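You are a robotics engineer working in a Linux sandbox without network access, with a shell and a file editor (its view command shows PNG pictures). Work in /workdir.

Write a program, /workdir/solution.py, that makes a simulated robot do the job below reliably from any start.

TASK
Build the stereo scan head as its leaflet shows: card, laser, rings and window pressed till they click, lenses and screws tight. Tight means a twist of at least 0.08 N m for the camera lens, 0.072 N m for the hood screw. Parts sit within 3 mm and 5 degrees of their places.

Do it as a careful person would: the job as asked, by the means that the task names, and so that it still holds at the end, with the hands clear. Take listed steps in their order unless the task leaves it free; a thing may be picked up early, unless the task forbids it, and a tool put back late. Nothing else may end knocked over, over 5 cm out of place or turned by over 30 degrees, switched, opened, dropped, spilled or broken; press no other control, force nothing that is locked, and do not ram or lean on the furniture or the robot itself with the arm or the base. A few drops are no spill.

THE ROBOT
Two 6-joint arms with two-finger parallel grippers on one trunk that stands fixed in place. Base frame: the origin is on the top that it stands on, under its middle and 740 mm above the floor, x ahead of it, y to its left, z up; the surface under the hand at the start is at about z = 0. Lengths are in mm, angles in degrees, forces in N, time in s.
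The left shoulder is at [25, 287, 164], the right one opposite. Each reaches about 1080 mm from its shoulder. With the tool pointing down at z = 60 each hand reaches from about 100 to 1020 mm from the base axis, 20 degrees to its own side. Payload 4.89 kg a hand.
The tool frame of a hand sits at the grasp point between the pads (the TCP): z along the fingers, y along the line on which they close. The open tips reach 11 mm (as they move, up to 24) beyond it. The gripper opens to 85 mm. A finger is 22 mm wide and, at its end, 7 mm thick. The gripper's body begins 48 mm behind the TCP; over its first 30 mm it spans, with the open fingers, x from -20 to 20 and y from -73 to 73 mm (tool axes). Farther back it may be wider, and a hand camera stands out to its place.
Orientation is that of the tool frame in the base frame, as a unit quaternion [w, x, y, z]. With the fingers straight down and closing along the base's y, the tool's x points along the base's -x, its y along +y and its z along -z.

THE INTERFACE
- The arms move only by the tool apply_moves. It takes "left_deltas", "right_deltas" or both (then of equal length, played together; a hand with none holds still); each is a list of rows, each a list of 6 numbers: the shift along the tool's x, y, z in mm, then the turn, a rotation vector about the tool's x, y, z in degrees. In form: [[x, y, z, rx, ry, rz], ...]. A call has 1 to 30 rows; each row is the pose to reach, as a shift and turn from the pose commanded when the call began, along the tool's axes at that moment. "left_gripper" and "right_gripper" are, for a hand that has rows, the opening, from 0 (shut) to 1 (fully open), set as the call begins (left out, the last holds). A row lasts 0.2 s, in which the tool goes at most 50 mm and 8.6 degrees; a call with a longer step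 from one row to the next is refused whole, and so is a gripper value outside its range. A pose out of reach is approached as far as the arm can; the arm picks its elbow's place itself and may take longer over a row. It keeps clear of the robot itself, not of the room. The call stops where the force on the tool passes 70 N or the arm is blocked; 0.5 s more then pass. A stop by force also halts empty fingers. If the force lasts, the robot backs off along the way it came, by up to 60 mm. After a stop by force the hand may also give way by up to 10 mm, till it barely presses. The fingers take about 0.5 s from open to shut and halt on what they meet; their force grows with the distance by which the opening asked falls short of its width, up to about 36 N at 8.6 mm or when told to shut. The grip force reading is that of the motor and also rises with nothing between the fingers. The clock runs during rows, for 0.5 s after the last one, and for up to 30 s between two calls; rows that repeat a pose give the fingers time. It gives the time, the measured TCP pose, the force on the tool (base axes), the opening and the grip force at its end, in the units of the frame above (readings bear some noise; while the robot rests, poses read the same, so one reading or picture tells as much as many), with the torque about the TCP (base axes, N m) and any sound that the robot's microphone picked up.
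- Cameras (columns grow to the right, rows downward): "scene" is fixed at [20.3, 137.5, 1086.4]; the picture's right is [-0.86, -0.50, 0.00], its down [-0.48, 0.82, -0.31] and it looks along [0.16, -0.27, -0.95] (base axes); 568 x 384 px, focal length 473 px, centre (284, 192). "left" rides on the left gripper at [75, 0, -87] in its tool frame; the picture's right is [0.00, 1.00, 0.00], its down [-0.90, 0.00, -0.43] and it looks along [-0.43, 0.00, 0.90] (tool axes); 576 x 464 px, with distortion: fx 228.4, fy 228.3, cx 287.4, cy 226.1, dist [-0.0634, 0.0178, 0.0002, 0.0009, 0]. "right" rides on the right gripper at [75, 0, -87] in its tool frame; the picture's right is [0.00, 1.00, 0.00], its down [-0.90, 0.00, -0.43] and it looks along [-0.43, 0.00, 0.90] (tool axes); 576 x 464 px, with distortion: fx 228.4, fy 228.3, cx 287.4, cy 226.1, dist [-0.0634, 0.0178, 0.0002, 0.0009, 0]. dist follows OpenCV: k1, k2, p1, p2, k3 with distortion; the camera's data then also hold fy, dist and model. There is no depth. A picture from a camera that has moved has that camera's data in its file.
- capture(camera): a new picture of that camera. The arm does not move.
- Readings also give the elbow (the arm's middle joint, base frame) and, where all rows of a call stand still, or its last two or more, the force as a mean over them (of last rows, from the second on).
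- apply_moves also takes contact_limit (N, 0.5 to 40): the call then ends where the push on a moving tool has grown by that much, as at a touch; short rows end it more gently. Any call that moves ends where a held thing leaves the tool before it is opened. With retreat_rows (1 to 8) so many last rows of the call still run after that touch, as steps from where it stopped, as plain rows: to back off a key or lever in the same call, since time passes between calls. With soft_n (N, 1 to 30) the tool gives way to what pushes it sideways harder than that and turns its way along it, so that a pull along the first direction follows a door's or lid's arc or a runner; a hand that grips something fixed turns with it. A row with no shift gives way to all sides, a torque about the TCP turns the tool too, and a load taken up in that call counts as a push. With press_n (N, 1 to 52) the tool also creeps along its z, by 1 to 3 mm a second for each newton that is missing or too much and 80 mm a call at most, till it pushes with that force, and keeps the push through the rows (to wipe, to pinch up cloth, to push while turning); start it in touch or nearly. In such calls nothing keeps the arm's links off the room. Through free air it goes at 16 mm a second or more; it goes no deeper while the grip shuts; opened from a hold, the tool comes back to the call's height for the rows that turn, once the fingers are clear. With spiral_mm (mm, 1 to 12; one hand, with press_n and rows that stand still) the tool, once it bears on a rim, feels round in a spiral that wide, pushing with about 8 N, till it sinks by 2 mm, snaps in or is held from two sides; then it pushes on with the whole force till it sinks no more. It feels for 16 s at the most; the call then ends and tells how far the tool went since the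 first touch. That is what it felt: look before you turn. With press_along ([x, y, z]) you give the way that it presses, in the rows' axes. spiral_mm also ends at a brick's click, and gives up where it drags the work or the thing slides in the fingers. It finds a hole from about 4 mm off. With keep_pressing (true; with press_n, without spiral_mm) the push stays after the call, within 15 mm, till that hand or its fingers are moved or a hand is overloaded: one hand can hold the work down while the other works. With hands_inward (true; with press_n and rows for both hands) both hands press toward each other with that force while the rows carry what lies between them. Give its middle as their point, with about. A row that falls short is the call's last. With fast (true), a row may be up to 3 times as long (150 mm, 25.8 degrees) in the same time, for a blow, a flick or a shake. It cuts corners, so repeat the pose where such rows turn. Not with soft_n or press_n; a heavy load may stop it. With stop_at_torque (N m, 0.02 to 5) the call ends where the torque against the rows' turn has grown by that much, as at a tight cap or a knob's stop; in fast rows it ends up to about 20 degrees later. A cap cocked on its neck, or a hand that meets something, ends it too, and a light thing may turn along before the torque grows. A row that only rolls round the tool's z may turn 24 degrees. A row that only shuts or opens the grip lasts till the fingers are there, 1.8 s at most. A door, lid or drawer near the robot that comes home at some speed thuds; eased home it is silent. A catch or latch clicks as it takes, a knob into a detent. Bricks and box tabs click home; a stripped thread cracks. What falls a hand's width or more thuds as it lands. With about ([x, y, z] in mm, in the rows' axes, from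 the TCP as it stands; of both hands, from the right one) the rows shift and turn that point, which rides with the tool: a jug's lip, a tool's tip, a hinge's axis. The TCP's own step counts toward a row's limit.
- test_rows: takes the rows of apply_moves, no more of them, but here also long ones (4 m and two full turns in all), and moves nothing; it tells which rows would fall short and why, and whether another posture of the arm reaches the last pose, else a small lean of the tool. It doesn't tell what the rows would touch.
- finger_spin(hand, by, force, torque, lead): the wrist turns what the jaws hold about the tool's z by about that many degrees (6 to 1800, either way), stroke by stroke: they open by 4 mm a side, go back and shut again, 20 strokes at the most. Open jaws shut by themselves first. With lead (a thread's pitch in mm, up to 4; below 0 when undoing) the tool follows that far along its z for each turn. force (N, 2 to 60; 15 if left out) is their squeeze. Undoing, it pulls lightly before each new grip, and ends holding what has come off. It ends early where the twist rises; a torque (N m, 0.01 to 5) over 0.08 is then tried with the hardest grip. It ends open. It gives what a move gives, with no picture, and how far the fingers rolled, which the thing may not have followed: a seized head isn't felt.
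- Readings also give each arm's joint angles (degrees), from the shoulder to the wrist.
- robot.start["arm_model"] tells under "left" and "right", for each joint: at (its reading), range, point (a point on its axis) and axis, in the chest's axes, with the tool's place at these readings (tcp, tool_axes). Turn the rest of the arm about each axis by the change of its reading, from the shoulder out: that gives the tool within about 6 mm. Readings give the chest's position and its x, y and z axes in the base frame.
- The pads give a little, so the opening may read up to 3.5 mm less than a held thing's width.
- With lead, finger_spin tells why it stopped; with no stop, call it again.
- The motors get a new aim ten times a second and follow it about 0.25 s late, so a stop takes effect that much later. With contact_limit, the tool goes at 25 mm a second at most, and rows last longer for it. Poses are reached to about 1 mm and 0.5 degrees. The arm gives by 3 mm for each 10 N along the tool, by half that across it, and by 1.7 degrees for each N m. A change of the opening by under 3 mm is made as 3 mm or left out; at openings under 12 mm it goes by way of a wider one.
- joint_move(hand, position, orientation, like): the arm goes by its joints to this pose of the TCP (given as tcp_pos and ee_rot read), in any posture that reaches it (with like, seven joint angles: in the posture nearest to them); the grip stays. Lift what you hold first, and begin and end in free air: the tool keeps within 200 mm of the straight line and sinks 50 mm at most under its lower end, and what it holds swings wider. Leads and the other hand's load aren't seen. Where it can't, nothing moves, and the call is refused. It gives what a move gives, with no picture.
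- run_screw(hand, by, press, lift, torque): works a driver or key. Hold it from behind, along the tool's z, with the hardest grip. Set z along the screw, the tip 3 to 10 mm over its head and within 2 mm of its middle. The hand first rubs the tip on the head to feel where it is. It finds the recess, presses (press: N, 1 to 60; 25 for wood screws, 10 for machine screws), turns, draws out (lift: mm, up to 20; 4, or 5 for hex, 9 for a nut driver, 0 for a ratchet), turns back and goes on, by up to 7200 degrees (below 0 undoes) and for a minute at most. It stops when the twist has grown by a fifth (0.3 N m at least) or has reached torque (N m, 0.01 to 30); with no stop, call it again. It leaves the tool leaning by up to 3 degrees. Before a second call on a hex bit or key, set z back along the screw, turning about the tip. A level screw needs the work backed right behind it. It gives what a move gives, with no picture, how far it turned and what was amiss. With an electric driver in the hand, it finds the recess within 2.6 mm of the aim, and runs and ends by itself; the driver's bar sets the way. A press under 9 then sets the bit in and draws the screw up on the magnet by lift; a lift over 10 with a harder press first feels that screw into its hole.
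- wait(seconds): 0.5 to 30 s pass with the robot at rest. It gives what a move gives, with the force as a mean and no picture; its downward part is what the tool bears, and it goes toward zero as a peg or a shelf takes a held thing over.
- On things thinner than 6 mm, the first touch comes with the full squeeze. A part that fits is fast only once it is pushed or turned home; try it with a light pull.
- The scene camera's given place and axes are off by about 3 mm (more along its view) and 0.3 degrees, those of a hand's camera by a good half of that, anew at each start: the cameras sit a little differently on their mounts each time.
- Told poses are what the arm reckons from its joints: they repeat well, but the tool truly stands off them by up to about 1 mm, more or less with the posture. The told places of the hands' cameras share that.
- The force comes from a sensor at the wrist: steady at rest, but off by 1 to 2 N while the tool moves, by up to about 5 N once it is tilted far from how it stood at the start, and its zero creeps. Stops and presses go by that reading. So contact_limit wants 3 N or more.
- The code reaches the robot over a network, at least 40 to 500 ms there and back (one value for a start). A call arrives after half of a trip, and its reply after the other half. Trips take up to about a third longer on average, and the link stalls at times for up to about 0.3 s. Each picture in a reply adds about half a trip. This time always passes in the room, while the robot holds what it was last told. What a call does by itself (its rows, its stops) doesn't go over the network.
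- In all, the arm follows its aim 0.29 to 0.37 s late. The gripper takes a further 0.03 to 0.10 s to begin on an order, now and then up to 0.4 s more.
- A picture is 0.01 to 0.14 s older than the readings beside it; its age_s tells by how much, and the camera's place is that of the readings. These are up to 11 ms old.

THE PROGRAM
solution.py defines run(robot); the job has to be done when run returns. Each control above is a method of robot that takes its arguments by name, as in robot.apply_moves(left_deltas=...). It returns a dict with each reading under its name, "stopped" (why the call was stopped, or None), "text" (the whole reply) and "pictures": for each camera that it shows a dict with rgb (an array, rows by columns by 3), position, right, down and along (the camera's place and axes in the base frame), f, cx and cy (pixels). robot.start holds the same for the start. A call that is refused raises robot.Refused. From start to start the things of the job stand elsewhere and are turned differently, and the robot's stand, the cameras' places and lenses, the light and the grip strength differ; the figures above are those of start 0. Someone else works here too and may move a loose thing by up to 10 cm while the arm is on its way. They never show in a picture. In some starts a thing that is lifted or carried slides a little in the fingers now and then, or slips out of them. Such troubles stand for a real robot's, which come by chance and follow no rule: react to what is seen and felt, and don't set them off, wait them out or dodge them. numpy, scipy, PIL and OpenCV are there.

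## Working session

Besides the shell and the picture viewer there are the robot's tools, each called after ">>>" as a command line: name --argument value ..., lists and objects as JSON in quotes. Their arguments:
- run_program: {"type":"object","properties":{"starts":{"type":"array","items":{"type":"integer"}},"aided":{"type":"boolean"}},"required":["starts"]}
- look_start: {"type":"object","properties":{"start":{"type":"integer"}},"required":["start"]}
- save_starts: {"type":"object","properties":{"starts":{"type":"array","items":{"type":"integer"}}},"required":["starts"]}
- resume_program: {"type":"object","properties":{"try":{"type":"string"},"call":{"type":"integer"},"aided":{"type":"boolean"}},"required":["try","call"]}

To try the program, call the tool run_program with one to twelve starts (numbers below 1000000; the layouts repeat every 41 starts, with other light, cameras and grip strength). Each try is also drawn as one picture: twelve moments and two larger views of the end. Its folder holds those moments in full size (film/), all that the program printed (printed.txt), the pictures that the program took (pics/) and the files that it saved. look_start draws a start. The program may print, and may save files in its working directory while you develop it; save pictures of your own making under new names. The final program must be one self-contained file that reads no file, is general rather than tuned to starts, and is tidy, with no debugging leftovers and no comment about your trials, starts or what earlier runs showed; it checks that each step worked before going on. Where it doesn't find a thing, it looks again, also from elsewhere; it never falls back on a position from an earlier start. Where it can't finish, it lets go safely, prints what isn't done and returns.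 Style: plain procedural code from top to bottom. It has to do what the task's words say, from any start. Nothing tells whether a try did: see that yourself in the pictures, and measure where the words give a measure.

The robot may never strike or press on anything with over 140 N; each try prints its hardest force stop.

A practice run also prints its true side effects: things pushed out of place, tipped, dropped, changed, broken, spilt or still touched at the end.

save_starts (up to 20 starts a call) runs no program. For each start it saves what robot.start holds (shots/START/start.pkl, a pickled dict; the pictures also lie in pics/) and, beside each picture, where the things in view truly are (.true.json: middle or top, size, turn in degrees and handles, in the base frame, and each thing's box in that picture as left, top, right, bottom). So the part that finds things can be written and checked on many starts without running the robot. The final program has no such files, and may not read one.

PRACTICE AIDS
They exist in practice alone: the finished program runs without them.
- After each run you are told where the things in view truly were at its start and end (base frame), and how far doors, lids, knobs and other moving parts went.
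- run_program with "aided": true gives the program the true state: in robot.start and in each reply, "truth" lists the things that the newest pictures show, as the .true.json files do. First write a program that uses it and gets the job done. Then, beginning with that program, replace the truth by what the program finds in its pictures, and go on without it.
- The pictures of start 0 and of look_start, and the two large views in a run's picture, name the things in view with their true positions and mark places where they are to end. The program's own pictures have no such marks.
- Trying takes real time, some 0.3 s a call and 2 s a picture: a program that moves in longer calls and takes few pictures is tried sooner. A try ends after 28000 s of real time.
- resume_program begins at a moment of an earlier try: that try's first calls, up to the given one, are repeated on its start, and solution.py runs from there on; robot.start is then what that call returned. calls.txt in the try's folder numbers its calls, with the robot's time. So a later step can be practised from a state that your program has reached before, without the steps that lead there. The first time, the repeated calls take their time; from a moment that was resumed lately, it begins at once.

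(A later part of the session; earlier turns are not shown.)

```bash
cd /workdir && cat src/a0_note.py src/a_geometry.py src/b_parts.py
```

```text
def note(*a): pass
import itertools
import re

import cv2
import numpy as np
from scipy import ndimage
from scipy.spatial.transform import Rotation

HANDS = ("left", "right")
OTHER = {"left": "right", "right": "left"}
UP = np.array([0.0, 0.0, 1.0])


class Trouble(Exception):
    """A step did not work out."""


# ---------------------------------------------------------------- frames (4 x 4, mm and degrees)

def frame(position=(0, 0, 0), axes=np.eye(3)):
    result = np.eye(4)
    result[:3, :3] = axes
    result[:3, 3] = position
    return result


def shift(x=0.0, y=0.0, z=0.0):
    return frame((x, y, z))


def turn(x=0.0, y=0.0, z=0.0):
    return frame(axes=cv2.Rodrigues(np.radians([x, y, z]))[0])


def twist(six):
    return shift(*six[:3]) @ turn(*six[3:])


def untwist(pose):
    return np.r_[pose[:3, 3], Rotation.from_matrix(pose[:3, :3]).as_rotvec(degrees=True)]


def inverse(pose):
    return frame(-pose[:3, :3].T @ pose[:3, 3], pose[:3, :3].T)


def carry(pose, points):
    return np.asarray(points, float) @ pose[:3, :3].T + pose[:3, 3]


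def unit(vector):
    return vector / np.maximum(np.linalg.norm(vector, axis=-1, keepdims=True), 1e-9)


def heading(vector):
    return np.degrees(np.arctan2(vector[1], vector[0]))


def angle_between(a, b):
    return np.degrees(np.arccos(np.clip(unit(a) @ unit(b), -1, 1)))


def fingers_down(position, yaw):
    """Tool pose that points straight down; the hand camera looks along the heading yaw."""
    return shift(*position) @ turn(z=yaw) @ turn(y=180)


# ---------------------------------------------------------------- shapes

def block(length, width, z0, z1, colour=None, x=0.0, y=0.0, corner=0.5, edged=True):
    """A box standing on the part's x-y plane; edged tells whether its edges show clearly."""
    return {"middle": np.array([x, y, (z0 + z1) / 2]), "half": np.array([length, width, z1 - z0]) / 2,
            "corner": corner, "round": False, "colour": colour, "edged": edged}


def drum(diameter, z0, z1, colour=None, x=0.0, y=0.0, edged=True):
    return dict(block(diameter, diameter, z0, z1, colour, x, y, diameter / 2, edged), round=True)


def distance_to(solid, points):
    """Distance of points (in the solid's part frame) from the solid; below zero inside it."""
    offset = np.abs(points - solid["middle"])
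    if solid["round"]:
        offset = np.stack([np.hypot(offset[..., 0], offset[..., 1]), offset[..., 2]], -1) - solid["half"][1:]
    else:
        offset = offset - solid["half"]
    return np.linalg.norm(np.maximum(offset, 0), axis=-1) + np.minimum(offset.max(-1), 0)


def ray_span(solid, eye, points, shrink=0.15):
    """Where the rays from eye (0) through points (1) enter and leave the solid."""
    start, way, half = eye - solid["middle"], points - eye, solid["half"] - shrink
    way = np.where(np.abs(way) < 1e-9, 1e-9, way)
    a, b = (-half - start) / way, (half - start) / way
    enter, leave = np.minimum(a, b).max(1), np.maximum(a, b).min(1)
    if solid["round"]:
        square = (way[:, :2] ** 2).sum(1)
        nearest = -(way[:, :2] @ start[:2]) / square
        depth = nearest ** 2 - (start[:2] @ start[:2] - half[0] ** 2) / square
        root = np.sqrt(np.maximum(depth, 0))
        enter, leave = np.maximum(enter, nearest - root), np.minimum(leave, nearest + root)
    return enter, leave


def perimeter(solid, spacing):
    """Points round the solid's cross-section, with their outward normals."""
    corner = solid["corner"]
    core = solid["half"][:2] - corner
    count = max(int(np.ceil(corner * np.pi / 2 / spacing)), 3) if solid["round"] else 0
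    points, normals = [], []
    for quarter, signs in enumerate([(1, 1), (-1, 1), (-1, -1), (1, -1)]):
        for angle in (quarter + (np.arange(count) + 0.5) / max(count, 1)) * np.pi / 2:
            normals.append([np.cos(angle), np.sin(angle)])
            points.append(corner * np.array(normals[-1]))
        if not solid["round"]:
            normal = np.round([np.cos((quarter + 1) * np.pi / 2), np.sin((quarter + 1) * np.pi / 2)])
            first = core * signs + corner * normal
            last = 2 * (first @ normal) * normal - first
            steps = max(int(np.linalg.norm(last - first) / spacing), 1)
            for share in (np.arange(steps) + 1) / (steps + 1):
                normals.append(normal)
                points.append(first + share * (last - first))
    return np.array(points) + solid["middle"][:2], np.array(normals)


def outline(solid, eye, spacing):
    """Points on the solid's contour as seen from eye, with tangents and outward normals."""
    z0, z1 = solid["middle"][2] - solid["half"][2], solid["middle"][2] + solid["half"][2]
    flat, side = perimeter(solid, spacing)
    side = np.c_[side, np.zeros(len(side))]
    facing = ((eye[:2] - flat) * side[:, :2]).sum(1) > 0
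    points, tangents, normals = [], [], []
    for z, cap in ((z0, -UP), (z1, UP)):
        on = facing != ((eye[2] - z) * cap[2] > 0)
        points.append(np.c_[flat[on], np.full(on.sum(), z)])
        tangents.append(np.cross(UP, side[on]))
        normals.append(side[on] + cap)
    core = solid["half"][:2] - solid["corner"]
    pivots = solid["middle"][:2] + core * np.array([(1, 1), (-1, 1), (-1, -1), (1, -1)])
    ways = pivots - eye[:2]
    reach = np.linalg.norm(ways, axis=1)
    if facing.any() and reach.min() > solid["corner"]:
        ahead = unit(solid["middle"][:2] - eye[:2])
        angles = np.arctan2(ahead[0] * ways[:, 1] - ahead[1] * ways[:, 0], ways @ ahead)
        steps = max(int((z1 - z0) / spacing), 1)
        heights = z0 + (z1 - z0) * (np.arange(steps) + 1) / (steps + 1)
        for sign in (1, -1):
            graze = sign * angles + np.arcsin(solid["corner"] / reach)
            angle = np.arctan2(ahead[1], ahead[0]) + sign * (graze.max() + np.pi / 2)
            normal = np.array([np.cos(angle), np.sin(angle), 0])
            foot = pivots[graze.argmax()] + solid["corner"] * normal[:2]
            points.append(np.c_[np.tile(foot, (steps, 1)), heights])
            tangents.append(np.tile(UP, (steps, 1)))
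            normals.append(np.tile(normal, (steps, 1)))
    return np.vstack(points), np.vstack(tangents), np.vstack(normals)


def rim(solid, eye, spacing):
    """The edge of the solid's top face (a pocket's mouth, a print), where eye is above it."""
    z = solid["middle"][2] + solid["half"][2]
    flat, side = perimeter(solid, spacing)
    points, side = np.c_[flat, np.full(len(flat), z)], np.c_[side, np.zeros(len(side))]
    on = unit(eye - points)[:, 2] > 0.25
    return points[on], np.cross(UP, side[on]), side[on]


# ---------------------------------------------------------------- the gripper

def tip_reach(opening):
    """How far the finger tips stand beyond the TCP at this opening."""
    return np.sqrt(57.5 ** 2 - (opening / 2 - 5.7) ** 2) - 33.0


def gripper_solids(opening):
    tip, half = tip_reach(opening), opening / 2
    solids = [block(40, 80, -80, -46)]
    for side in (1, -1):
        solids += [block(22, 8, tip - 38, tip, y=side * (half + 4)),
                   block(22, 14, tip - 38, tip - 5, y=side * (half + 7)),
                   block(36, 34 + 0.3 * half, -80, tip - 40, y=side * (0.85 * half + 14))]
    return solids


def gripper_balls(opening):
    """The hand as balls (x, y, z, radius) in its tool frame."""
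    tip, half = tip_reach(opening), opening / 2
    knuckle = np.array([58.0, -62 - 0.27 * opening])
    joint = np.array([half + 20, tip - 48])
    balls = [(0, 0, -150, 40), (0, 0, -122, 40), (0, 0, -72, 26), (0, 24, -82, 24), (0, -24, -82, 24),
             (80, 0, -99, 21), (55, 0, -112, 12), (-45, 0, -112, 21), (-45, 0, -94, 21)]
    for side in (1, -1):
        for x in (-7.5, 0, 7.5):
            balls.append((x, side * (half + 3.7), tip - 3.7, 3.7))
        for x, back in itertools.product((-4.5, 4.5), (12, 22, 32)):
            balls.append((x, side * (half + 7.2), tip - back, 7.2))
        for x in (-8, 8):
            balls += [(x, side * (half + 8), tip - 47, 11), (x, side * (half / 2 + 10), tip / 2 - 58, 11)]
        for share in (0, 0.5, 1):
            y, z = joint + share * (knuckle - joint)
            balls.append((0, side * y, z, 12))
    return np.array(balls, float)


# ---------------------------------------------------------------- the things of the job
# A part's frame has its origin under its middle, and z up as it sits in the finished head.

DECK, LEDGE, HOOD_TOP, BOSS_TOP = 14.0, 6.0, 43.3, 49.2
ROOF = LEDGE + HOOD_TOP
CAMERA_X, SCREW_X, SINK_AT, LASER_AT, SLOT_Y = 68.0, 104.0, (-22.0, -8.0), (20.0, -4.0), 19.3


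def lying(height, middle, tilt=90.0, spin=0.0):
    return shift(z=height) @ turn(y=tilt) @ turn(z=spin) @ shift(z=-middle)


def toppled(height):
    return shift(z=height) @ turn(x=180)


# solids: the body; marks: holes and prints on top faces; rests: the ways it may lie on the bench, the
# usual one first; key: a colour blob that gives it away (colour, height, radius), or a pair of such
# blobs (and their distance); count: how many the job has.
MODELS = {
    "chassis": {
        "solids": [block(234, 58, 0, LEDGE, "grey", corner=5), block(224, 50, LEDGE, DECK, "grey", edged=False),
                   *[drum(10.5, DECK, 46, "yellow", side * SCREW_X) for side in (1, -1)]],
        "marks": [*[block(29.8, 29.8, 0, DECK, "shade", side * CAMERA_X) for side in (1, -1)],
                  block(25.8, 25.8, 0, DECK, "shade", *SINK_AT), drum(20.8, 0, DECK, "shade", *LASER_AT),
                  block(80.8, 2.3, 0, DECK, "shade", 0, SLOT_Y),
                  *[drum(5, 0, 46, "shade", side * SCREW_X) for side in (1, -1)]],
        "rests": [shift()], "key": ("yellow", 34, 5, 2 * SCREW_X), "body": "grey", "count": 1, "views": (6,),
        "by edges": 0.85},
    "hood": {
        "solids": [block(234, 58, 0, HOOD_TOP, "light", corner=2),
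                   drum(19.5, HOOD_TOP, BOSS_TOP, None, *LASER_AT, edged=False),
                   *[drum(35, HOOD_TOP, BOSS_TOP, None, side * CAMERA_X, edged=False) for side in (1, -1)]],
        "marks": [*[block(1.9, 24, 0, HOOD_TOP, "shade", -34 + 4.8 * i, -8, 0.1) for i in range(6)],
                  *[drum(5.4, 0, HOOD_TOP, "shade", side * SCREW_X) for side in (1, -1)],
                  *[drum(29.2, 0, BOSS_TOP, "hole", side * CAMERA_X) for side in (1, -1)],
                  drum(14.6, 0, BOSS_TOP, "hole", *LASER_AT)],
        "rests": [shift()], "key": ("hole", 46, 11, 2 * CAMERA_X), "body": None, "count": 1, "views": (6,)},
    "holder": {
        "solids": [block(110, 90, 0, 16, "slate", corner=7)],
        "marks": [drum(5.4, 0, 16, "shade", side * 28, 22.4) for side in (1, -1)],
        "rests": [shift()], "key": ("slate", 14, 36), "body": "slate", "count": 1, "period": 180},
    "card": {
        "solids": [block(79.5, 1.6, 0, 37.4, "green", corner=0.1), block(25.8, 4, 12.5, 34.5, "metal", 0, -2.8),
                   *[block(13, 1.4, 15.5, 26.5, "shade", side * 28, -1.5, 0.1) for side in (1, -1)]],
        "rests": [shift(z=4), lying(0.8, 18.7, spin=-90), lying(2.8, 18.7, spin=90)],
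        "key": ("green", 26, 18), "body": None, "count": 1, "sunk": 13, "sure": 0.45, "views": (6, 170)},
    "sink": {
        "solids": [block(25, 25, 0, 34.2, "copper", corner=0.2)],
        "rests": [shift(), lying(12.5, 17), lying(12.5, 17, spin=90), toppled(34.2)],
        "key": ("copper", 14, 12), "body": "copper", "count": 1, "period": 180},
    "laser": {
        "solids": [drum(19.8, 0, 22, "blue"), drum(20.2, 22, 30, "yellow"), drum(19.8, 30, 38, "blue"),
                   drum(12.2, 38, 41.8, None, edged=False)],
        "rests": [lying(10, 19), shift(), toppled(41.8)], "key": ("blue", 10, 13), "body": "blue", "count": 1, "period": 0},
    "module": {
        "solids": [block(28.6, 28.6, 0, 30.5, "red", corner=2), drum(25.3, 30.5, 35.5, "metal")],
        "rests": [shift(), lying(14.3, 15), toppled(35.5)], "key": ("red", 14, 14), "body": "red", "count": 2, "period": 90},
    "screw": {
        "solids": [drum(5, 0, 22, "steel"), drum(9, 22, 26, "steel")],
        "rests": [lying(3.6, 15, 83.8), shift(), toppled(26)], "key": ("steel", 3.5, 6), "body": "steel", "count": 2, "period": 0},
    "lens": {
        "solids": [drum(16, 0, 5.5, "metal", edged=False), drum(23.5, 5.5, 21.4, "dark"),
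                   drum(25.4, 21.4, 23.6, "metal", edged=False), drum(27.2, 23.6, 41, "dark")],
        "rests": [lying(13.2, 23, 87), shift(), toppled(41)], "key": ("dark", 13, 13), "body": "dark", "count": 2, "period": 0},
    "ring": {
        "solids": [drum(52, 0, 11.8, "dark")],
        "marks": [drum(35.5, 0, 11.8, "open")],
        "rests": [shift(), toppled(11.8)], "key": ("dark", 8, 26), "body": "dark", "count": 2, "period": 0},
    "window": {
        "solids": [drum(26, 0, 15.4, "blue")],
        "marks": [drum(18, 0, 15.4, "shade")],
        "rests": [shift(), lying(13, 7.7), toppled(15.4)], "key": ("blue", 9, 12), "body": "blue", "count": 1, "period": 0},
    "driver": {
        "solids": [drum(5.5, 0, 105, edged=False), drum(25, 105, 128, "copper"), drum(31, 128, 188, "dark"),
                   drum(31, 188, 200, "copper")],
        "rests": [lying(14.5, 155, 86)], "key": ("copper", 14, 10, 78), "body": "dark", "count": 1},
}


def middle_of(model):
    """The middle of the thing's main body, on its own z axis."""
    return UP * np.average([solid["middle"][2] for solid in model["solids"]],
                           weights=[solid["half"].prod() for solid in model["solids"]])


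def balls_of(model):
    """A carried thing as balls (x, y, z, radius) in its own frame."""
    balls = []
    for solid in model["solids"]:
        radius = min(solid["half"].min(), 8.0) if not solid["round"] else min(solid["half"].min(), 14.0)
        room = solid["half"] - radius
        spots = [np.linspace(-r, r, int(np.ceil(2 * r / max(2 * radius, 14))) + 1) for r in room]
        for spot in itertools.product(*spots):
            across = np.hypot(spot[0], spot[1])
            scale = min(1.0, room[0] / across) if solid["round"] and across else 1.0
            balls.append([*(solid["middle"] + np.array(spot) * (scale, scale, 1)), radius])
    return np.array(balls)
```

```bash
cd /workdir && cat src/d_motion.py
```

```text
# ---------------------------------------------------------------- what the program knows

now = {}                                    # the latest readings
heard = []                                  # the sounds so far
aim = {}                                    # the pose last commanded for each tool
held = {hand: None for hand in HANDS}       # the thing in each hand
things = []                                 # kind, pose and state: loose, held, started (on its thread) or fitted
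bench = {"fixtures": [], "points": None, "clutter": None, "mirages": [], "misses": [], "upset": set()}
chance = np.random.default_rng(0)


def take_in(reply):
    now.update(reply)
    heard.extend(line for line in reply["text"].splitlines() if line.startswith("heard"))
    return reply


def standing(*but):
    """The things that are on the bench or in the head, but for these."""
    return [thing for thing in things if thing["state"] != "held" and not any(thing is other for other in but)]


def forget(thing):
    things[:] = [other for other in things if other is not thing]
    for hand in HANDS:
        if held[hand] is thing:
            held[hand] = None


def tool(hand):
    w, x, y, z = now[hand + "_ee_rot"]
    return frame(now[hand + "_tcp_pos"], Rotation.from_quat([x, y, z, w]).as_matrix())


def joints(hand):
    return np.delete(np.array(now[hand + "_joint angles"], float), 2)


def opening(hand):
    return float(now[hand + "_width"])


def pose_of(thing):
    for hand in HANDS:
        if held[hand] is thing:
            return tool(hand) @ thing["grasp"]
    return thing["pose"]


# ---------------------------------------------------------------- the arms
# The left arm is the mirror image of the right one, so the formulas are those of the right.

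MIRROR = {"left": np.diag([1.0, -1.0, 1.0, 1.0]), "right": np.eye(4)}
SHOULDER = np.array([60.0, -420.0, 164.0])
UPPER_ARM, FOREARM, SIDESTEP, WRIST, HAND = 425.0, 392.0, 134.0, 100.0, 242.0
JOINT_LOW = np.array([-166, -90, 8, -60, 14, -170])
JOINT_HIGH = np.array([166, 108, 157.5, 268, 166, 170])
PARKS = np.array([[-30, -15, 85, 70, 90, 0], [-160, -10, 20, 10, 90, 0], [-90, -10, 20, 10, 90, 0]], float)
TALLEST_PART = 48.0
TRUNK = [drum(100, 0, 56), block(180, 56, 56, 112, x=-18), block(44, 44, 112, 1500)]
WALLS = [block(200, 4000, 0, 2000, x=790), block(4000, 200, 0, 2000, y=850)]    # the bench stands in a corner
PLINTHS = [drum(192, 0, 200, x=60, y=side * 420) for side in (1, -1)]


def solve_arm(hand, pose):
    """Joint angles that put the tool at pose (elbow up), or None."""
    pose = MIRROR[hand] @ pose @ MIRROR[hand]
    across, along = pose[:3, 0], pose[:3, 2]
    wrist = pose[:3, 3] - HAND * along - SHOULDER
    radius = np.hypot(wrist[0], wrist[1])
    if radius < SIDESTEP + 20:
        return None
    pan = np.arctan2(wrist[1], wrist[0]) - np.arcsin(SIDESTEP / radius)
    out, side = np.array([np.cos(pan), np.sin(pan), 0]), np.array([-np.sin(pan), np.cos(pan), 0])
    pitch = np.arctan2(-along @ out, -along[2])
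    link = np.cos(pitch) * out - np.sin(pitch) * UP
    ahead, high = (wrist - WRIST * link) @ out, (wrist - WRIST * link)[2]
    bend = (ahead ** 2 + high ** 2 - UPPER_ARM ** 2 - FOREARM ** 2) / (2 * UPPER_ARM * FOREARM)
    if abs(bend) > 1:
        return None
    elbow = np.arccos(bend)
    lift = np.arctan2(ahead, high) - np.arctan2(FOREARM * np.sin(elbow), UPPER_ARM + FOREARM * bend)
    roll = np.arctan2(across @ np.cross(link, along), -across @ link)
    angles = np.degrees([pan, lift, elbow, lift + elbow - pitch, np.arccos(np.clip(along @ side, -1, 1)), roll])
    return angles if (angles > JOINT_LOW).all() and (angles < JOINT_HIGH).all() else None


def place_arm(hand, postures):
    """For each row of joint angles: the tool's pose, and the arm's links as balls."""
    pan, lift, elbow, nod, swing, roll = np.radians(np.atleast_2d(postures)).T[..., None]
    out = np.hstack([np.cos(pan), np.sin(pan), 0 * pan])
    side = np.cross(UP, out)
    upper = UPPER_ARM * (np.sin(lift) * out + np.cos(lift) * UP)
    lower = FOREARM * (np.sin(lift + elbow) * out + np.cos(lift + elbow) * UP)
    pitch = lift + elbow - nod
    link = np.cos(pitch) * out - np.sin(pitch) * UP
    along = np.cos(swing) * side - np.sin(swing) * (np.sin(pitch) * out + np.cos(pitch) * UP)
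    across = np.sin(roll) * np.cross(link, along) - np.cos(roll) * link
    first = SHOULDER + upper + lower
    last = first + SIDESTEP * side + WRIST * link
    poses = np.tile(np.eye(4), (len(out), 1, 1))
    poses[:, :3] = np.stack([across, np.cross(along, across), along, last + HAND * along], -1)
    balls = [(SHOULDER + 0 * out - down * UP, 72) for down in (0, 60, 120)]
    balls += [(SHOULDER + step * side, 64) for step in (70, 115, 152)]
    balls += [(SHOULDER + 138 * side + share * upper, 54) for share in np.linspace(0.14, 0.86, 7)]
    balls += [(SHOULDER + step * side + upper, 66) for step in (10, 75, 145)]
    balls += [(SHOULDER + 7 * side + upper + share * lower, 48) for share in np.linspace(0.15, 0.88, 7)]
    balls += [(first + step * side, 46) for step in (-12, 35, 85)]
    balls += [(last + step * link, 46) for step in (-115, -70, -35)]
    balls += [(last + step * along, 44) for step in (-20, 20, 60)]
    centres = np.stack([centre for centre, _ in balls], 1) @ MIRROR[hand][:3, :3]
    return MIRROR[hand] @ poses @ MIRROR[hand], centres, np.array([radius for _, radius in balls], float)


def arm_balls(hand, postures, width, load=None):
    """Centres and radii of the links, the hand and its load, and the number of link balls."""
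    poses, centres, radii = place_arm(hand, postures)
    local = gripper_balls(width)
    if load is not None:
        extra = balls_of(MODELS[load["kind"]])
        local = np.vstack([local, np.c_[carry(load["grasp"], extra[:, :3]), extra[:, 3]]])
    riding = np.einsum("nij,kj->nki", poses[:, :3, :3], local[:, :3]) + poses[:, None, :3, 3]
    return np.concatenate([centres, riding], 1), np.r_[radii, local[:, 3]], len(radii)


def gaps(centres, radii, others, other_radii):
    """Least distance between two sets of balls, for each posture."""
    square = ((centres ** 2).sum(-1)[..., None] + (others ** 2).sum(-1)[..., None, :]
              - 2 * centres @ np.swapaxes(others, -1, -2))
    return (np.sqrt(np.maximum(square, 0)) - radii[:, None] - other_radii).min((-1, -2))


def clearance(hand, postures, width=None, load="held", skip=(), partner="present", floor=0.0):
    """Free space (mm) round the arm in each posture, less the margin that its links need."""
    load = held[hand] if isinstance(load, str) else load
    centres, radii, links = arm_balls(hand, postures, opening(hand) if width is None else width, load)
    padded = radii + np.where(np.arange(len(radii)) < links, 6, np.clip(radii - 8, 0, 4))
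    free = [(centres[:, 3:, 2] - padded[3:] - np.where(radii[3:] < 8, floor or -25, floor)).min(1),
            gaps(centres[:, links - 3:], radii[links - 3:], centres[:, :16], radii[:16]) - 29,
            gaps(centres[:, links:], radii[links:], centres[:, 16:links - 6], radii[16:links - 6]) - 8]
    if partner is not None:
        other = OTHER[hand]
        posture = joints(other) if isinstance(partner, str) else partner
        theirs, their_radii, _ = arm_balls(other, posture, opening(other), held[other])
        free.append(gaps(centres, padded, theirs[0], their_radii) - 12)
    obstacles = [(thing["pose"], MODELS[thing["kind"]]["solids"], 0) for thing in standing(*skip)]
    free += [(distance_to(plinth, centres[:, links - 6:]) - radii[links - 6:]).min(1) for plinth in PLINTHS]
    obstacles += [(np.eye(4), TRUNK + WALLS, 4), *[(pose, solids, 4) for pose, solids in bench["fixtures"]]]
    for pose, solids, margin in obstacles:
        local = carry(inverse(pose), centres[:, 3:])
        free += [(distance_to(solid, local) - padded[3:]).min(1) - margin for solid in solids]
    if bench["clutter"] is not None:
        free.append((clutter_distance(centres[:, 3:]) - padded[3:]).min(1))
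    return np.min(free, axis=0)


def room(hand, poses, width, load=None, skip=()):
    """The least clearance of the hand in these poses, the other arm aside; -inf out of reach."""
    postures = [solve_arm(hand, pose) for pose in poses]
    if any(posture is None for posture in postures):
        return -np.inf
    return clearance(hand, np.array(postures), width, load, skip, None).min()


def between(start, end, step=3.0):
    return np.linspace(start, end, int(np.abs(end - start).max() / step) + 2)


def plan(hand, goal):
    """Postures from the present one to goal that keep clear of everything, or None."""
    start = joints(hand)
    ends = clearance(hand, np.array([start, goal]), floor=TALLEST_PART)

    def passable(a, b):
        path = between(a, b, 1.5)
        far = [np.abs(path - end).max(1) for end in (start, goal)]
        need = np.minimum(14, np.minimum(*[min(free, 14) - 1.5 + 0.7 * f for free, f in zip(ends, far)]))
        return all((clearance(hand, path[i::4], floor=TALLEST_PART) >= need[i::4]).all()
                   for i in (2, 0, 1, 3) if len(path) > i)

    if passable(start, goal):
        return [start, goal]
    trees = [[[start]], [[goal]]]
    poses = place_arm(hand, np.array([start, goal]))[0]
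    raised = [solve_arm(hand, shift(z=rise) @ pose) for rise in (50, 110, 200) for pose in poses]
    raised += [np.r_[end[0], PARKS[1, 1:5], end[5]] for end in (start, goal)]
    for attempt in range(260):
        if attempt < len(raised):
            via = raised[attempt]
        else:
            via = start + chance.uniform() * (goal - start)
            via += chance.normal(size=6) * (25, 18, 25, 20, 12, 50) * chance.uniform(0.3, 1.5)
            via = np.clip(via - (0, 8, 8, 16, 0, 0), JOINT_LOW, JOINT_HIGH)
        if via is None or clearance(hand, via, floor=TALLEST_PART)[0] < 14:
            continue
        reached = []
        for tree in trees:
            nearest = sorted(tree, key=lambda branch: np.abs(branch[-1] - via).sum())[:3]
            branch = next((branch for branch in nearest if passable(branch[-1], via)), None)
            if branch is not None:
                tree.append(branch + [via])
                reached.append(tree[-1])
        if len(reached) == 2:
            route = reached[0] + reached[1][-2::-1]
            for i in range(len(route) - 2, 0, -1):
                if passable(route[i - 1], route[i + 1]):
                    del route[i]
            return route
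    return None


# ---------------------------------------------------------------- moving

PLAY = np.array([0.45, 0.45, 0.45, 0.25, 0.25, 0.25])   # how far a tool may rest from its aim


def play(robot, hand, poses, **options):
    """Run the tool through these poses, one row each. Returns the last reply."""
    while poses:
        rows = [untwist(inverse(aim[hand]) @ pose) for pose in poses[:30]]
        wide = [i for i, row in enumerate(rows) if np.linalg.norm(row[3:]) > 150]
        rows = rows[:wide[0]] if wide else rows
        reply = take_in(robot.apply_moves(**{hand + "_deltas": np.round(rows, 3).tolist()}, **options))
        aim[hand], poses = poses[len(rows) - 1], poses[len(rows):]
        error = untwist(inverse(aim[hand]) @ tool(hand))
        aim[hand] = tool(hand) if reply["stopped"] else aim[hand] @ twist(error - np.clip(error, -PLAY, PLAY))
        check_load(robot, hand, reply["stopped"] or "")
        if reply["stopped"] or np.linalg.norm(error[:3]) > 15:
            break
    return reply


def check_load(robot, hand, stop):
    """Notice when the thing has slipped out of the fingers, or nearly."""
    thing = held[hand]
    if thing is not None and "left the tool" in stop:
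        take_in(robot.wait(seconds=1.5))
    if thing is not None and opening(hand) < max(0.6 * thing["width"] - 1, 1.0):
        thing.update(pose=pose_of(thing), state="loose", astray=True)
        held[hand] = None
        bench["upset"].add(thing["kind"])
        raise Trouble(f"the {thing['kind']} slipped out of the {hand} hand")
    if thing is not None and "left the tool" in stop:
        thing["misfit"] = True
        raise Trouble(f"the {thing['kind']} slid in the {hand} hand")


def straight(start, end, speed):
    """Poses along the straight line from start to end, at speed (mm/s) or a little less."""
    change = untwist(inverse(start) @ end)
    count = int(max(np.linalg.norm(change[:3]) / (0.2 * speed), np.linalg.norm(change[3:]) / 8)) + 1
    return [start @ twist(change * (i + 1) / count) for i in range(count)]


def glide(robot, hand, goal, speed=120, **options):
    return play(robot, hand, straight(aim[hand], goal, speed), **options)


def arrived(hand, goal):
    error = untwist(inverse(goal) @ tool(hand))
    return np.linalg.norm(error[:3]) < 8 and np.linalg.norm(error[3:]) < 2


def follow(robot, hand, route):
    """Go through the postures of a route, easing in and out."""
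    dense = np.vstack([between(a, b, 0.5) for a, b in zip(route, route[1:])])
    poses = place_arm(hand, dense)[0]
    turned = Rotation.from_matrix(np.swapaxes(poses[:-1, :3, :3], 1, 2) @ poses[1:, :3, :3]).magnitude()
    stride = 40 if held[hand] is None else 26
    effort = np.maximum.reduce([np.linalg.norm(np.diff(poses[:, :3, 3], axis=0), axis=1) / stride,
                                np.degrees(turned) / 7.2, np.abs(np.diff(dense, axis=0)).max(1) / 10])
    done = np.r_[0, np.cumsum(effort)]
    pace = np.ones(int(np.ceil(done[-1])) + 2)
    pace[[0, -1]] = 0.4
    marks = np.cumsum(pace)[:-1] / pace.sum() * done[-1]
    stops = np.array([np.interp(marks, done, column) for column in dense.T]).T
    play(robot, hand, [*place_arm(hand, stops)[0], poses[-1]])


def go_to(robot, hand, posture):
    """Take the arm to a posture by a free way. Tells whether it got there."""
    route, goal = plan(hand, posture), place_arm(hand, posture)[0][0]
    if route is None:
        return False
    follow(robot, hand, route)
    if arrived(hand, goal):
        return True
    aim[hand] = tool(hand)
    glide(robot, hand, shift(z=30) @ aim[hand])
    return False


def travel(robot, hand, goal, alone=True):
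    """Take the tool to the pose goal; the other arm steps aside if it must."""
    posture = solve_arm(hand, goal)
    if posture is None:
        raise Trouble(f"the {hand} hand cannot reach a pose")
    for attempt in range(3):
        if attempt == 2:
            park(robot, hand)
        if alone:
            give_way(robot, OTHER[hand], posture, attempt > 0)
        if go_to(robot, hand, posture):
            return
    raise Trouble(f"the {hand} hand finds no free way")


def park(robot, hand, posture=PARKS[0]):
    return np.abs(joints(hand) - posture).max() < 3 or go_to(robot, hand, posture)


def room_left(hand, posture, postures):
    """How far this arm, in posture, stays from the other one in its postures."""
    mine, radii, _ = arm_balls(hand, posture, 85)
    theirs, their_radii, _ = arm_balls(OTHER[hand], np.array(postures), 85)
    return gaps(theirs, their_radii, mine[0], radii).min()


def give_way(robot, hand, posture, surely):
    """Park this arm, if it can be done, where it leaves the other one room on its way to posture."""
    way = between(joints(OTHER[hand]), posture, 8)
    options = [PARKS[1], PARKS[0]] if surely else [joints(hand), *PARKS]
    for option in sorted(options, key=lambda option: -min(room_left(hand, option, way), 50)):
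        if park(robot, hand, option):
            return


def set_grip(robot, hand, width):
    """Open or shut the fingers to width (mm) and wait till they are there."""
    return play(robot, hand, [aim[hand]], **{hand + "_gripper": float(np.clip(width / 85, 0, 1))})


def snap(robot, hand):
    """A new picture from this hand's camera, with what it holds and where the arms are."""
    shot = develop(robot.capture(camera=hand)["pictures"][hand], hand, tool(hand), opening(hand))
    shot["load"] = [(pose_of(held[hand]), MODELS[held[hand]["kind"]]["solids"])] if held[hand] else []
    shot["arms"] = [arm_balls(side, joints(side), opening(side))[:2] for side in HANDS]
    return shot
```

```bash
cd /workdir && cat src/h_grips.py src/i_handling.py
```

```text
# ---------------------------------------------------------------- choosing grips

# How a part is held for fitting: the height of the finger tips on it, its width between them, how far that
# lies off its middle, and the step between the headings of the hand that suit it.
GRIPS = {"chassis": (7, 50, 0, 180), "card": (17, 5.6, -2, 180), "sink": (16, 25, 0, 90), "laser": (20, 20, 0, 15),
         "module": (14, 28.6, 0, 90), "hood": (18, 58, 0, 180), "screw": (21, 9, 0, 15), "lens": (27, 27, 0, 15),
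         "ring": (1.5, 52, 0, 15), "window": (3, 26, 0, 15)}
# How a lying part is held across its axis: where along it, its width there, and the tips' height over the bench.
SIDE_GRIPS = {"laser": (4, 20, 4), "lens": (10, 24.8, 5), "screw": (5, 4, 0), "sink": (8, 25, 4),
              "module": (8, 28.6, 4), "window": (3, 26, 4)}
STAND_OFF = 50.0


def height_of(kind):
    return max(solid["middle"][2] + solid["half"][2] for solid in MODELS[kind]["solids"])


def top_grip(kind, yaw, along=0.0):
    """The tool's pose, in the part's frame, that holds it for fitting."""
    tip, width, offset, _ = GRIPS[kind]
    return shift(along, offset, tip + tip_reach(width)) @ turn(z=yaw) @ turn(y=180)


def pinch(point, yaw, width, lean, bite):
    """A leaning tool pose whose lowest finger corners are bite below the point that they pinch."""
    slope, side = np.tan(np.radians(abs(lean))) + 1e-6, np.sign(lean)
    offset = (min(bite / slope, 22 * np.hypot(1, slope) - bite * slope) - bite * slope) / 2
    corner = fingers_down(point - bite * UP, yaw) @ shift(x=-side * offset) @ turn(y=lean)
    return corner @ shift(side * 11, 0, -tip_reach(width))


def holds_on(thing):
    """Where the fingers can pinch a thing as it lies: point, heading, width, bite, and how awkward that is."""
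    kind, pose = thing["kind"], thing["pose"]
    tip, width, offset, step = GRIPS[kind]
    length = height_of(kind)
    turns = [heading(pose[:3, 0]) + yaw for yaw in range(0, 360, step)]
    if pose[2, 2] > 0.9:
        bite = min(8.0, (length - tip) / 2)
        return [(carry(pose, (along, offset, tip + bite)), yaw, width, bite, abs(along) / 10)
                for along in ((0, -35, 35) if kind in ("hood", "chassis") else (0,)) for yaw in turns]
    along, width, tip = SIDE_GRIPS.get(kind, (0, width, 0))
    if pose[2, 2] < -0.9:
        return [(carry(pose, (0, 0, min(length / 2, 10))), yaw, width, 4.0, 0) for yaw in turns]
    point, middle, yaw = carry(pose, (0, 0, along)), carry(pose, (0, 0, length / 2)), heading(pose[:3, 2])
    return [hold for flip in (0, 180) for hold in ((point, yaw + flip, width, point[2] - tip, flip / 60),
                                                   (middle, yaw + flip + 90, length, middle[2] - min(tip, 2), 16))]


def bench_grips(thing):
    """The ways to take hold of a thing as it lies: the tool's pose, the width, and how awkward that is."""
    holds = holds_on(thing)
    slanting = itertools.product((-20, 20, -40, 40), holds[::3 if len(holds) > 12 else 1])
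    grips = [(pinch(point, yaw, width, lean, bite), width, awkward + (lean != 0) * 3 + abs(lean) / 6)
             for lean, (point, yaw, width, bite, awkward) in [*[(0, hold) for hold in holds], *slanting]]
    if thing["kind"] == "screw" and abs(thing["pose"][2, 2]) < 0.9:
        head, yaw = carry(thing["pose"], (0, 0, 24)), heading(thing["pose"][:3, 2])
        grips[:0] = [(pinch(head, yaw + flip, 9, lean, head[2]), 9, 0) for flip, lean in ((0, 45), (180, -45))]
    return grips


def comfort(hand, pose):
    """From 0 at a joint's limit to 1 where all joints are well inside their ranges."""
    posture = solve_arm(hand, pose)
    return ramp(np.minimum(posture - JOINT_LOW, JOINT_HIGH - posture).min(), 0, 20)


def fitting_poses(hand, kind, seat, grasp):
    """Merits and tool poses, the best first, in which the hand can set a part, held like this, into its seat."""
    options = []
    if grasp[2, 2] > (-0.7 if kind == "screw" else -0.9):
        return options
    lowest = 14 if kind == "screw" else 1.5     # a screw drops the rest of the way
    for yaw in range(0, 360, MODELS[kind].get("period", 360) or 15):
        pose = head_pose() @ seat @ turn(z=yaw) @ inverse(grasp)
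        free = room(hand, [shift(z=rise) @ pose for rise in (lowest, 25, STAND_OFF + 30)], GRIPS[kind][1] + 6)
        if free > 0.3:
            options.append((min(free, 8) + 3 * comfort(hand, shift(z=lowest) @ pose), pose))
    return sorted(options, key=lambda option: -option[0])


def turning_room(hand, kind, seat):
    """How far the hand can roll either way round a threaded part in its seat, and its pose midway."""
    rolls, free = np.arange(-160, 161, 5), True
    started = [thing for thing in things if thing["state"] == "started"]
    for rise in (STAND_OFF + 30, 25, 1.5):
        postures = [solve_arm(hand, shift(z=rise) @ head_pose() @ seat @ top_grip(kind, yaw)) for yaw in (0, 180)]
        postures = np.array([np.r_[posture[:5], roll] for posture in postures if posture is not None for roll in rolls])
        if not len(postures):
            return 0, None
        free &= clearance(hand, postures[:len(rolls)], GRIPS[kind][1] + 11, None, started, None) > 0.3
    runs = ndimage.label(free)[0]
    if not runs.any():
        return 0, None
    longest = rolls[runs == np.bincount(runs)[1:].argmax() + 1]
    pose = place_arm(hand, np.r_[postures[0, :5], longest.mean()])[0][0]
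    return min(np.ptp(longest) / 2, 35 if kind == "screw" else 90), shift(z=-rise) @ pose


def can_fit(hand, kind, seat):
    return any(fitting_poses(hand, kind, seat, inverse(top_grip(kind, yaw))) for yaw in (0, 90, 180, 270)
               if yaw % GRIPS[kind][3] == 0 and yaw < max(MODELS[kind].get("period", 360), 1))


def grasp_of(thing, pose):
    """The thing's pose in the frame of a tool that takes it at pose; a round thing counts as squarely held."""
    grasp = inverse(pose) @ thing["pose"]
    if MODELS[thing["kind"]].get("period") == 0 and grasp[2, 2] < -0.9:
        grasp = grasp @ turn(z=heading(grasp[1, :3]) - 90)
    return grasp


def misses_with(hand, grasp):
    """How often this hand has failed with about this grasp, either way round."""
    changes = [tried @ inverse(grasp) for side, tried in bench["misses"] if side == hand]
    return sum(np.abs(np.diag(change)).min() > 0.98 and np.linalg.norm(change[:3, 3]) < 10 for change in changes)


def ways_to_take(thing, seat=None):
    """The free grips on a thing, the best first. Those that lead to its seat sooner count for more."""
    kind, ways, fits = thing["kind"], [], {}
    able = {hand: seat is not None and can_fit(hand, kind, seat) for hand in HANDS}
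    for hand, (pose, width, awkward) in itertools.product(HANDS, bench_grips(thing)):
        if solve_arm(hand, pose) is None or awkward > 5 and any(way["direct"] for way in ways):
            continue
        grasp = grasp_of(thing, pose)
        path = [pose @ shift(z=-back) for back in (0, 12, 25, STAND_OFF)]
        for margin in (16, 8):
            free = room(hand, path, width + margin, skip=[thing])
            if free > 1.5:
                break
        if free <= 1.5:
            continue
        merit = min(free, 8) + margin / 2 - awkward + 3 * comfort(hand, pose) - 14 * misses_with(hand, grasp)
        merit -= np.abs(solve_arm(hand, pose) - joints(hand)).max() / 90
        key = (hand, *np.round(grasp[:3].ravel(), 1) + 0.0)
        if able[hand] and (grasp[2, 2] < -0.99 or awkward == 0) and key not in fits:
            fits[key] = fitting_poses(hand, kind, seat, grasp)
        passable = able[OTHER[hand]] and thing["pose"][2, 2] < 0.9 and awkward < 4
        merit += 30 + fits[key][0][0] if fits.get(key) else 15 * passable
        ways.append({"merit": merit, "hand": hand, "pose": pose, "width": width, "opening": width + margin,
                     "direct": bool(fits.get(key)), "ready": bool(fits.get(key)) or passable})
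    return sorted(ways, key=lambda way: -way["merit"])


def rough_ways(thing):
    """Slanting, off-centre grips that get a thing out of a tight spot, the best first."""
    dice, holds, ways = np.random.default_rng(0), holds_on(thing), []
    swivel = 0 if thing["kind"] in ("chassis", "hood", "card") else 35
    for hand in HANDS * 400:
        point, yaw, width, bite, _ = holds[dice.integers(len(holds))]
        skew, lean, aside = dice.uniform(-1, 1, 3) * (swivel, 45, 8)
        pose = pinch(carry(shift(*point) @ turn(z=yaw + skew), (aside, 0, 0)), yaw + skew, width, lean, bite)
        wide = min(width / np.cos(np.radians(skew)) + 22 * np.tan(np.radians(abs(skew))) + 8, 85)
        if room(hand, [pose @ shift(z=-STAND_OFF)], wide) > 3:
            free = room(hand, [pose @ shift(z=-back) for back in (0, 12, 25)], wide, skip=[thing])
            settled = shift(*point) @ turn(z=skew) @ shift(*-point) @ thing["pose"]
            merit = 2 * min(free, 5) - abs(skew) / 12 - abs(lean) / 15 - abs(aside) / 3
            merit -= 14 * misses_with(hand, grasp_of(thing, pose))
            if free > -4:
                ways.append({"merit": merit, "hand": hand, "pose": pose, "width": width, "opening": wide, "settled": settled})
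    return sorted(ways, key=lambda way: -way["merit"])


def free_spots(near):
    """Points on the middle of the bench, those with most room round them and nearest to a point first."""
    spots = np.mgrid[160:501:20, -400:141:20, 0:1].reshape(3, -1).T.astype(float)
    free = clutter_distance(spots + 8 * UP)
    for pose, solids in screens_of(standing()):
        for solid in solids:
            free = np.minimum(free, distance_to(solid, carry(inverse(pose), spots + 8 * UP)))
    merit = np.minimum(free, 60) - np.linalg.norm(spots[:, :2] - near[:2], axis=1) / 12
    return spots[np.argsort(-merit)]


def meeting(giver, seat):
    """Poses in which the giver shows its load and the other hand takes it for fitting, or None."""
    thing, taker = held[giver], OTHER[giver]
    kind, side, best = thing["kind"], 1 if taker == "left" else -1, (-np.inf, None)
    width, mine = GRIPS[kind][1] + 14, gripper_balls(thing["width"] + 12)
    grips = []
    for yaw in range(0, 360, 90):
        grip = top_grip(kind, yaw + heading(thing["grasp"][1, :3]) * (GRIPS[kind][3] < 90))
        theirs = gripper_balls(width)
        apart = gaps(carry(thing["grasp"] @ grip, theirs[:, :3]), theirs[:, 3], mine[:, :3], mine[:, 3])
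        crossed = abs((thing["grasp"] @ grip)[1, 1]) < 0.5      # crossed fingers would skew a screw
        if apart > 1.5 and crossed != (kind == "screw") and fitting_poses(taker, kind, seat, inverse(grip)):
            grips.append(grip)
    for spot, height in itertools.product(free_spots(MIDDLE + (0, 80, 0))[:40:8], (100, 140, 190)):
        for swing, rise, spin, grip in itertools.product((0, -30, 30, -60, 60), (45, 20, 0), range(0, 360, 45), grips):
            part = shift(*spot + height * UP) @ turn(z=side * 90 + swing) @ turn(y=90 - rise) @ turn(z=spin)
            shown, taking = part @ inverse(thing["grasp"]), part @ grip
            shown_back, taking_back = shown @ shift(z=-STAND_OFF), taking @ shift(z=-STAND_OFF)
            postures = [*map(solve_arm, (giver, taker) * 2, (shown, taking, shown_back, taking_back))]
            if any(posture is None for posture in postures):
                continue
            merit = 10 * min(comfort(giver, shown), comfort(taker, taking)) - 6 * max(shown[2, 2], taking[2, 2])
            merit -= (np.abs(postures[0] - joints(giver)).max() + abs(postures[1][5])) / 90
            if merit > best[0] and room(giver, [shown, shown_back], thing["width"] + 12, thing) > 18:
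                arms = [arm_balls(hand, posture, 40) for hand, posture in zip((giver, taker), postures)]
                apart = min(gaps(one[0][:, :one[2]], one[1][:one[2]], two[0][0], two[1])[0] for one, two in (arms, arms[::-1]))
                if apart > 30 and room(taker, [taking, taking_back], width) > 18:
                    best = (merit, (shown, grip))
        if best[1]:
            break
    return best[1]


# ---------------------------------------------------------------- taking things and putting them down

def look_closely(thing, shot):
    """Correct a loose thing's pose from a close picture. Tells whether it is there."""
    kind, pose = thing["kind"], thing["pose"]
    model, others = MODELS[kind], standing(thing)
    middle, guesses = carry(pose, middle_of(model)), [pose]
    if "holder" in thing:
        there = look_closely(thing["holder"], shot)
        found = cards_in_holder([shot]) if there else [{"score": 0}]
    else:
        if kind in ("chassis", "hood", "holder"):
            guesses = [pose @ shift(x=along) @ turn(z=flip) for along in (0, -5, 5) for flip in (0, 180)]
        elif abs(pose[2, 2]) < 0.9:
            guesses.append(shift(*middle) @ turn(z=180) @ shift(*-middle) @ pose)
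        found = [judge(model, guess, [shot], screens_of(others)) for guess in guesses]
        if kind not in ("chassis", "hood", "holder"):
            zone = (middle[0] - 45, middle[0] + 45, middle[1] - 45, middle[1] + 45)
            rest = min(model["rests"], key=lambda rest: np.linalg.norm(rest[2, :3] - pose[2, :3]))
            found += sightings(kind, [shot], zone, [rest], others)
    trust = 0.12 if kind in ("chassis", "hood") else 0.02
    best = max(found, key=lambda sighting: sighting["score"] + trust * (sighting is found[0]))
    note("close", kind, np.array([sighting["score"] for sighting in found]), best.get("alike"), untwist(inverse(pose) @ best.get("pose", pose)))
    if best["score"] < model.get("sure", 0.6) - 0.1:
        return False
    thing["pose"] = best["pose"]
    if kind == "sink" and pose[2, 2] > 0.9:
        along_x, along_y = ribbing(thing["pose"], shot)
        note("ribs", along_x, along_y)
        thing["pose"] = thing["pose"] @ turn(z=90 * (along_x > along_y))
    return True


def shut_on(robot, hand, width, leeway=2.0):
    """Close the fingers. Tells whether they met something of that width."""
    set_grip(robot, hand, 0)
    if opening(hand) > width + 2:
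        play(robot, hand, [aim[hand]] * 2)
    return max(width - 1.5 - leeway, 2) < opening(hand) < width + leeway


def release(robot, hand, margin):
    """Open the fingers by a margin. Returns the thing they held, with its last pose."""
    thing = held[hand]
    thing.update(pose=pose_of(thing), state="loose")
    held[hand] = None
    set_grip(robot, hand, opening(hand) + margin)
    return thing


def approach(robot, thing, seat):
    """Bring a hand over a thing and look at it. Returns the way to take it, or None if it isn't there."""
    for attempt in range(4):
        ways = ways_to_take(thing, seat) or rough_ways(thing)
        if not ways:
            raise Trouble(f"there is no room to take the {thing['kind']}")
        way = ways[0]
        if attempt:
            near = [other for other in ways if other["hand"] == hand and other["merit"] > way["merit"] - 6
                    and np.abs(untwist(inverse(hover) @ other["pose"]) - (0, 0, STAND_OFF, 0, 0, 0)).max() < 9]
            if near:
                return near[0]
        hand, hover = way["hand"], way["pose"] @ shift(z=-STAND_OFF)
        note("way", thing["kind"], hand, way["merit"], way.get("direct", "rough"), way["opening"], angle_between(hover[:3, 2], -UP))
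        set_grip(robot, hand, way["opening"])
        try:
            travel(robot, hand, hover)
        except Trouble:
            bench["misses"].append((hand, grasp_of(thing, way["pose"])))
            raise
        if not look_closely(thing, snap(robot, hand)):
            return None
    raise Trouble(f"the {thing['kind']} does not keep still")


def pinch_up(robot, hand, way):
    """Shut the fingers on a thing; where they ride up on a thin one, open and shut them again."""
    level = tool(hand)[2, 3]
    for _ in range(3):
        if not shut_on(robot, hand, way["width"], 6 if "settled" in way else 2):
            return False
        note("rose", tool(hand)[2, 3] - level)
        if way["width"] > 10 or tool(hand)[2, 3] < level + 0.55:
            return True
        set_grip(robot, hand, way["width"] + 7)
        glide(robot, hand, shift(z=level - aim[hand][2, 3]) @ aim[hand], 20)
    return False


def take(robot, thing, way):
    """Lower the hand over a thing, grip it and lift it. After a rough grip it has to be taken afresh."""
    hand, pose, rough = way["hand"], way["pose"], "settled" in way
    if abs(opening(hand) - way["opening"]) > 3:
        set_grip(robot, hand, way["opening"])
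    glide(robot, hand, pose @ shift(z=-STAND_OFF + 8))
    glide(robot, hand, pose @ shift(z=-8), 40, contact_limit=5)
    if np.linalg.norm(tool(hand)[:3, 3] - pose[:3, 3]) < 10:
        over = shift(z=3) @ pose
        play(robot, hand, [*straight(aim[hand], over, 20), over,
                           *straight(over, shift(z=-4 if way["width"] < 10 else -0.3) @ pose, 7)], contact_limit=3)
    short = tool(hand)[2, 3] - pose[2, 3]
    note("short", short, untwist(inverse(pose) @ tool(hand)))
    if short > 2.5 or not pinch_up(robot, hand, way):
        set_grip(robot, hand, way["opening"])
        glide(robot, hand, pose @ shift(z=-STAND_OFF), 60)
        bench["misses"].append((hand, grasp_of(thing, pose)))
        raise Trouble(f"the {hand} hand missed the {thing['kind']}")
    reached = shift(z=-short * (way["width"] < 10)) @ tool(hand)
    thing.update(pose=way.get("settled", thing["pose"]), misfit=rough or thing.get("misfit"))
    thing.update(grasp=grasp_of(thing, pose @ shift(*(inverse(pose) @ reached)[:3, 3] * (1, 0, 1))),
                 ground=pose @ grasp_of(thing, pose), state="held", width=opening(hand))
    thing.pop("holder", None)
    held[hand] = thing
    glide(robot, hand, shift(z=4) @ pose @ shift(z=-STAND_OFF), 60)


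def fetch(robot, thing, seat=None):
    """Pick a loose thing up, or else find out where it has gone."""
    if not thing.get("astray"):
        way = approach(robot, thing, seat)
        if way is not None:
            return take(robot, thing, way)
        bench["mirages"].append((thing["kind"], core_of(thing).mean(0)))
    seek(robot, thing)


def lay_down(robot, hand, pose):
    """Set the thing in this hand down on the bench, at pose."""
    thing = held[hand]
    goal = pose @ inverse(thing["grasp"])
    travel(robot, hand, shift(z=STAND_OFF + 5) @ goal)
    glide(robot, hand, shift(z=14) @ goal, 60, contact_limit=5)
    glide(robot, hand, shift(z=-2) @ goal, 12, contact_limit=3)
    release(robot, hand, 14)
    thing.update(pose=pose, misfit=False)
    bench["upset"].add(thing["kind"])
    glide(robot, hand, aim[hand] @ shift(z=-STAND_OFF), 60)


def places_for(hand, swings):
    """Free poses on the bench for the thing in this hand, lying as it last did; the nearest first."""
    thing = held[hand]
    middle = carry(thing["ground"], middle_of(MODELS[thing["kind"]])) * (1, 1, 0)
    for spot, swing in itertools.product(free_spots(middle)[:160], swings):
        pose = shift(*spot) @ turn(z=swing) @ shift(*-middle) @ thing["ground"]
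        goal = pose @ inverse(thing["grasp"])
        if room(hand, [goal, goal @ shift(z=-STAND_OFF), shift(z=STAND_OFF) @ goal], thing["width"] + 14) > 4:
            balls = balls_of(MODELS[thing["kind"]])
            points = carry(pose, balls[:, :3])
            free = [distance_to(solid, carry(inverse(place), points)) for place, solids in screens_of(standing()) for solid in solids]
            if (np.min([clutter_distance(points), *free], 0) - balls[:, 3]).min() > 10:
                yield pose


def put_aside(robot, hand, suits=lambda pose: True):
    """Put the thing in this hand down, if possible in a pose that suits."""
    places = places_for(hand, (0, -30, 30, -60, 60, -90, 90, 180))
    first = next(places, None)
    if first is None:
        raise Trouble(f"there is no free place for the {held[hand]['kind']}")
    lay_down(robot, hand, next(filter(suits, itertools.chain([first], itertools.islice(places, 120))), first))


def hand_over(robot, giver, shown, grip):
    """Pass the thing to the other hand, which takes it by its top."""
    thing, taker = held[giver], OTHER[giver]
    width = GRIPS[thing["kind"]][1]
    set_grip(robot, taker, width + 14)
    travel(robot, giver, shown)
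    travel(robot, taker, pose_of(thing) @ grip @ shift(z=-STAND_OFF), alone=False)
    pose = pose_of(thing) @ grip
    glide(robot, taker, pose @ shift(z=-22), 80)
    glide(robot, taker, pose, 25, contact_limit=5)
    note("handover", untwist(inverse(pose) @ tool(taker)))
    if np.linalg.norm(tool(taker)[:3, 3] - pose[:3, 3]) > 2.5 or not shut_on(robot, taker, width):
        set_grip(robot, taker, width + 14)
        glide(robot, taker, pose @ shift(z=-STAND_OFF), 80)
        thing["misfit"] = True
        raise Trouble(f"the {taker} hand missed the {thing['kind']}")
    lag = (inverse(tool(taker)) @ pose_of(thing) @ grip)[:3, 3] * (1, 0, 1)
    release(robot, giver, 12)
    held[taker] = thing
    thing.update(state="held", width=opening(taker), ground=shift(*pose[:2, 3]), misfit=thing["kind"] == "sink",
                 grasp=shift(*lag) @ grasp_of(dict(thing, pose=inverse(grip)), shift()))
    glide(robot, giver, aim[giver] @ shift(z=-STAND_OFF), 60)
```

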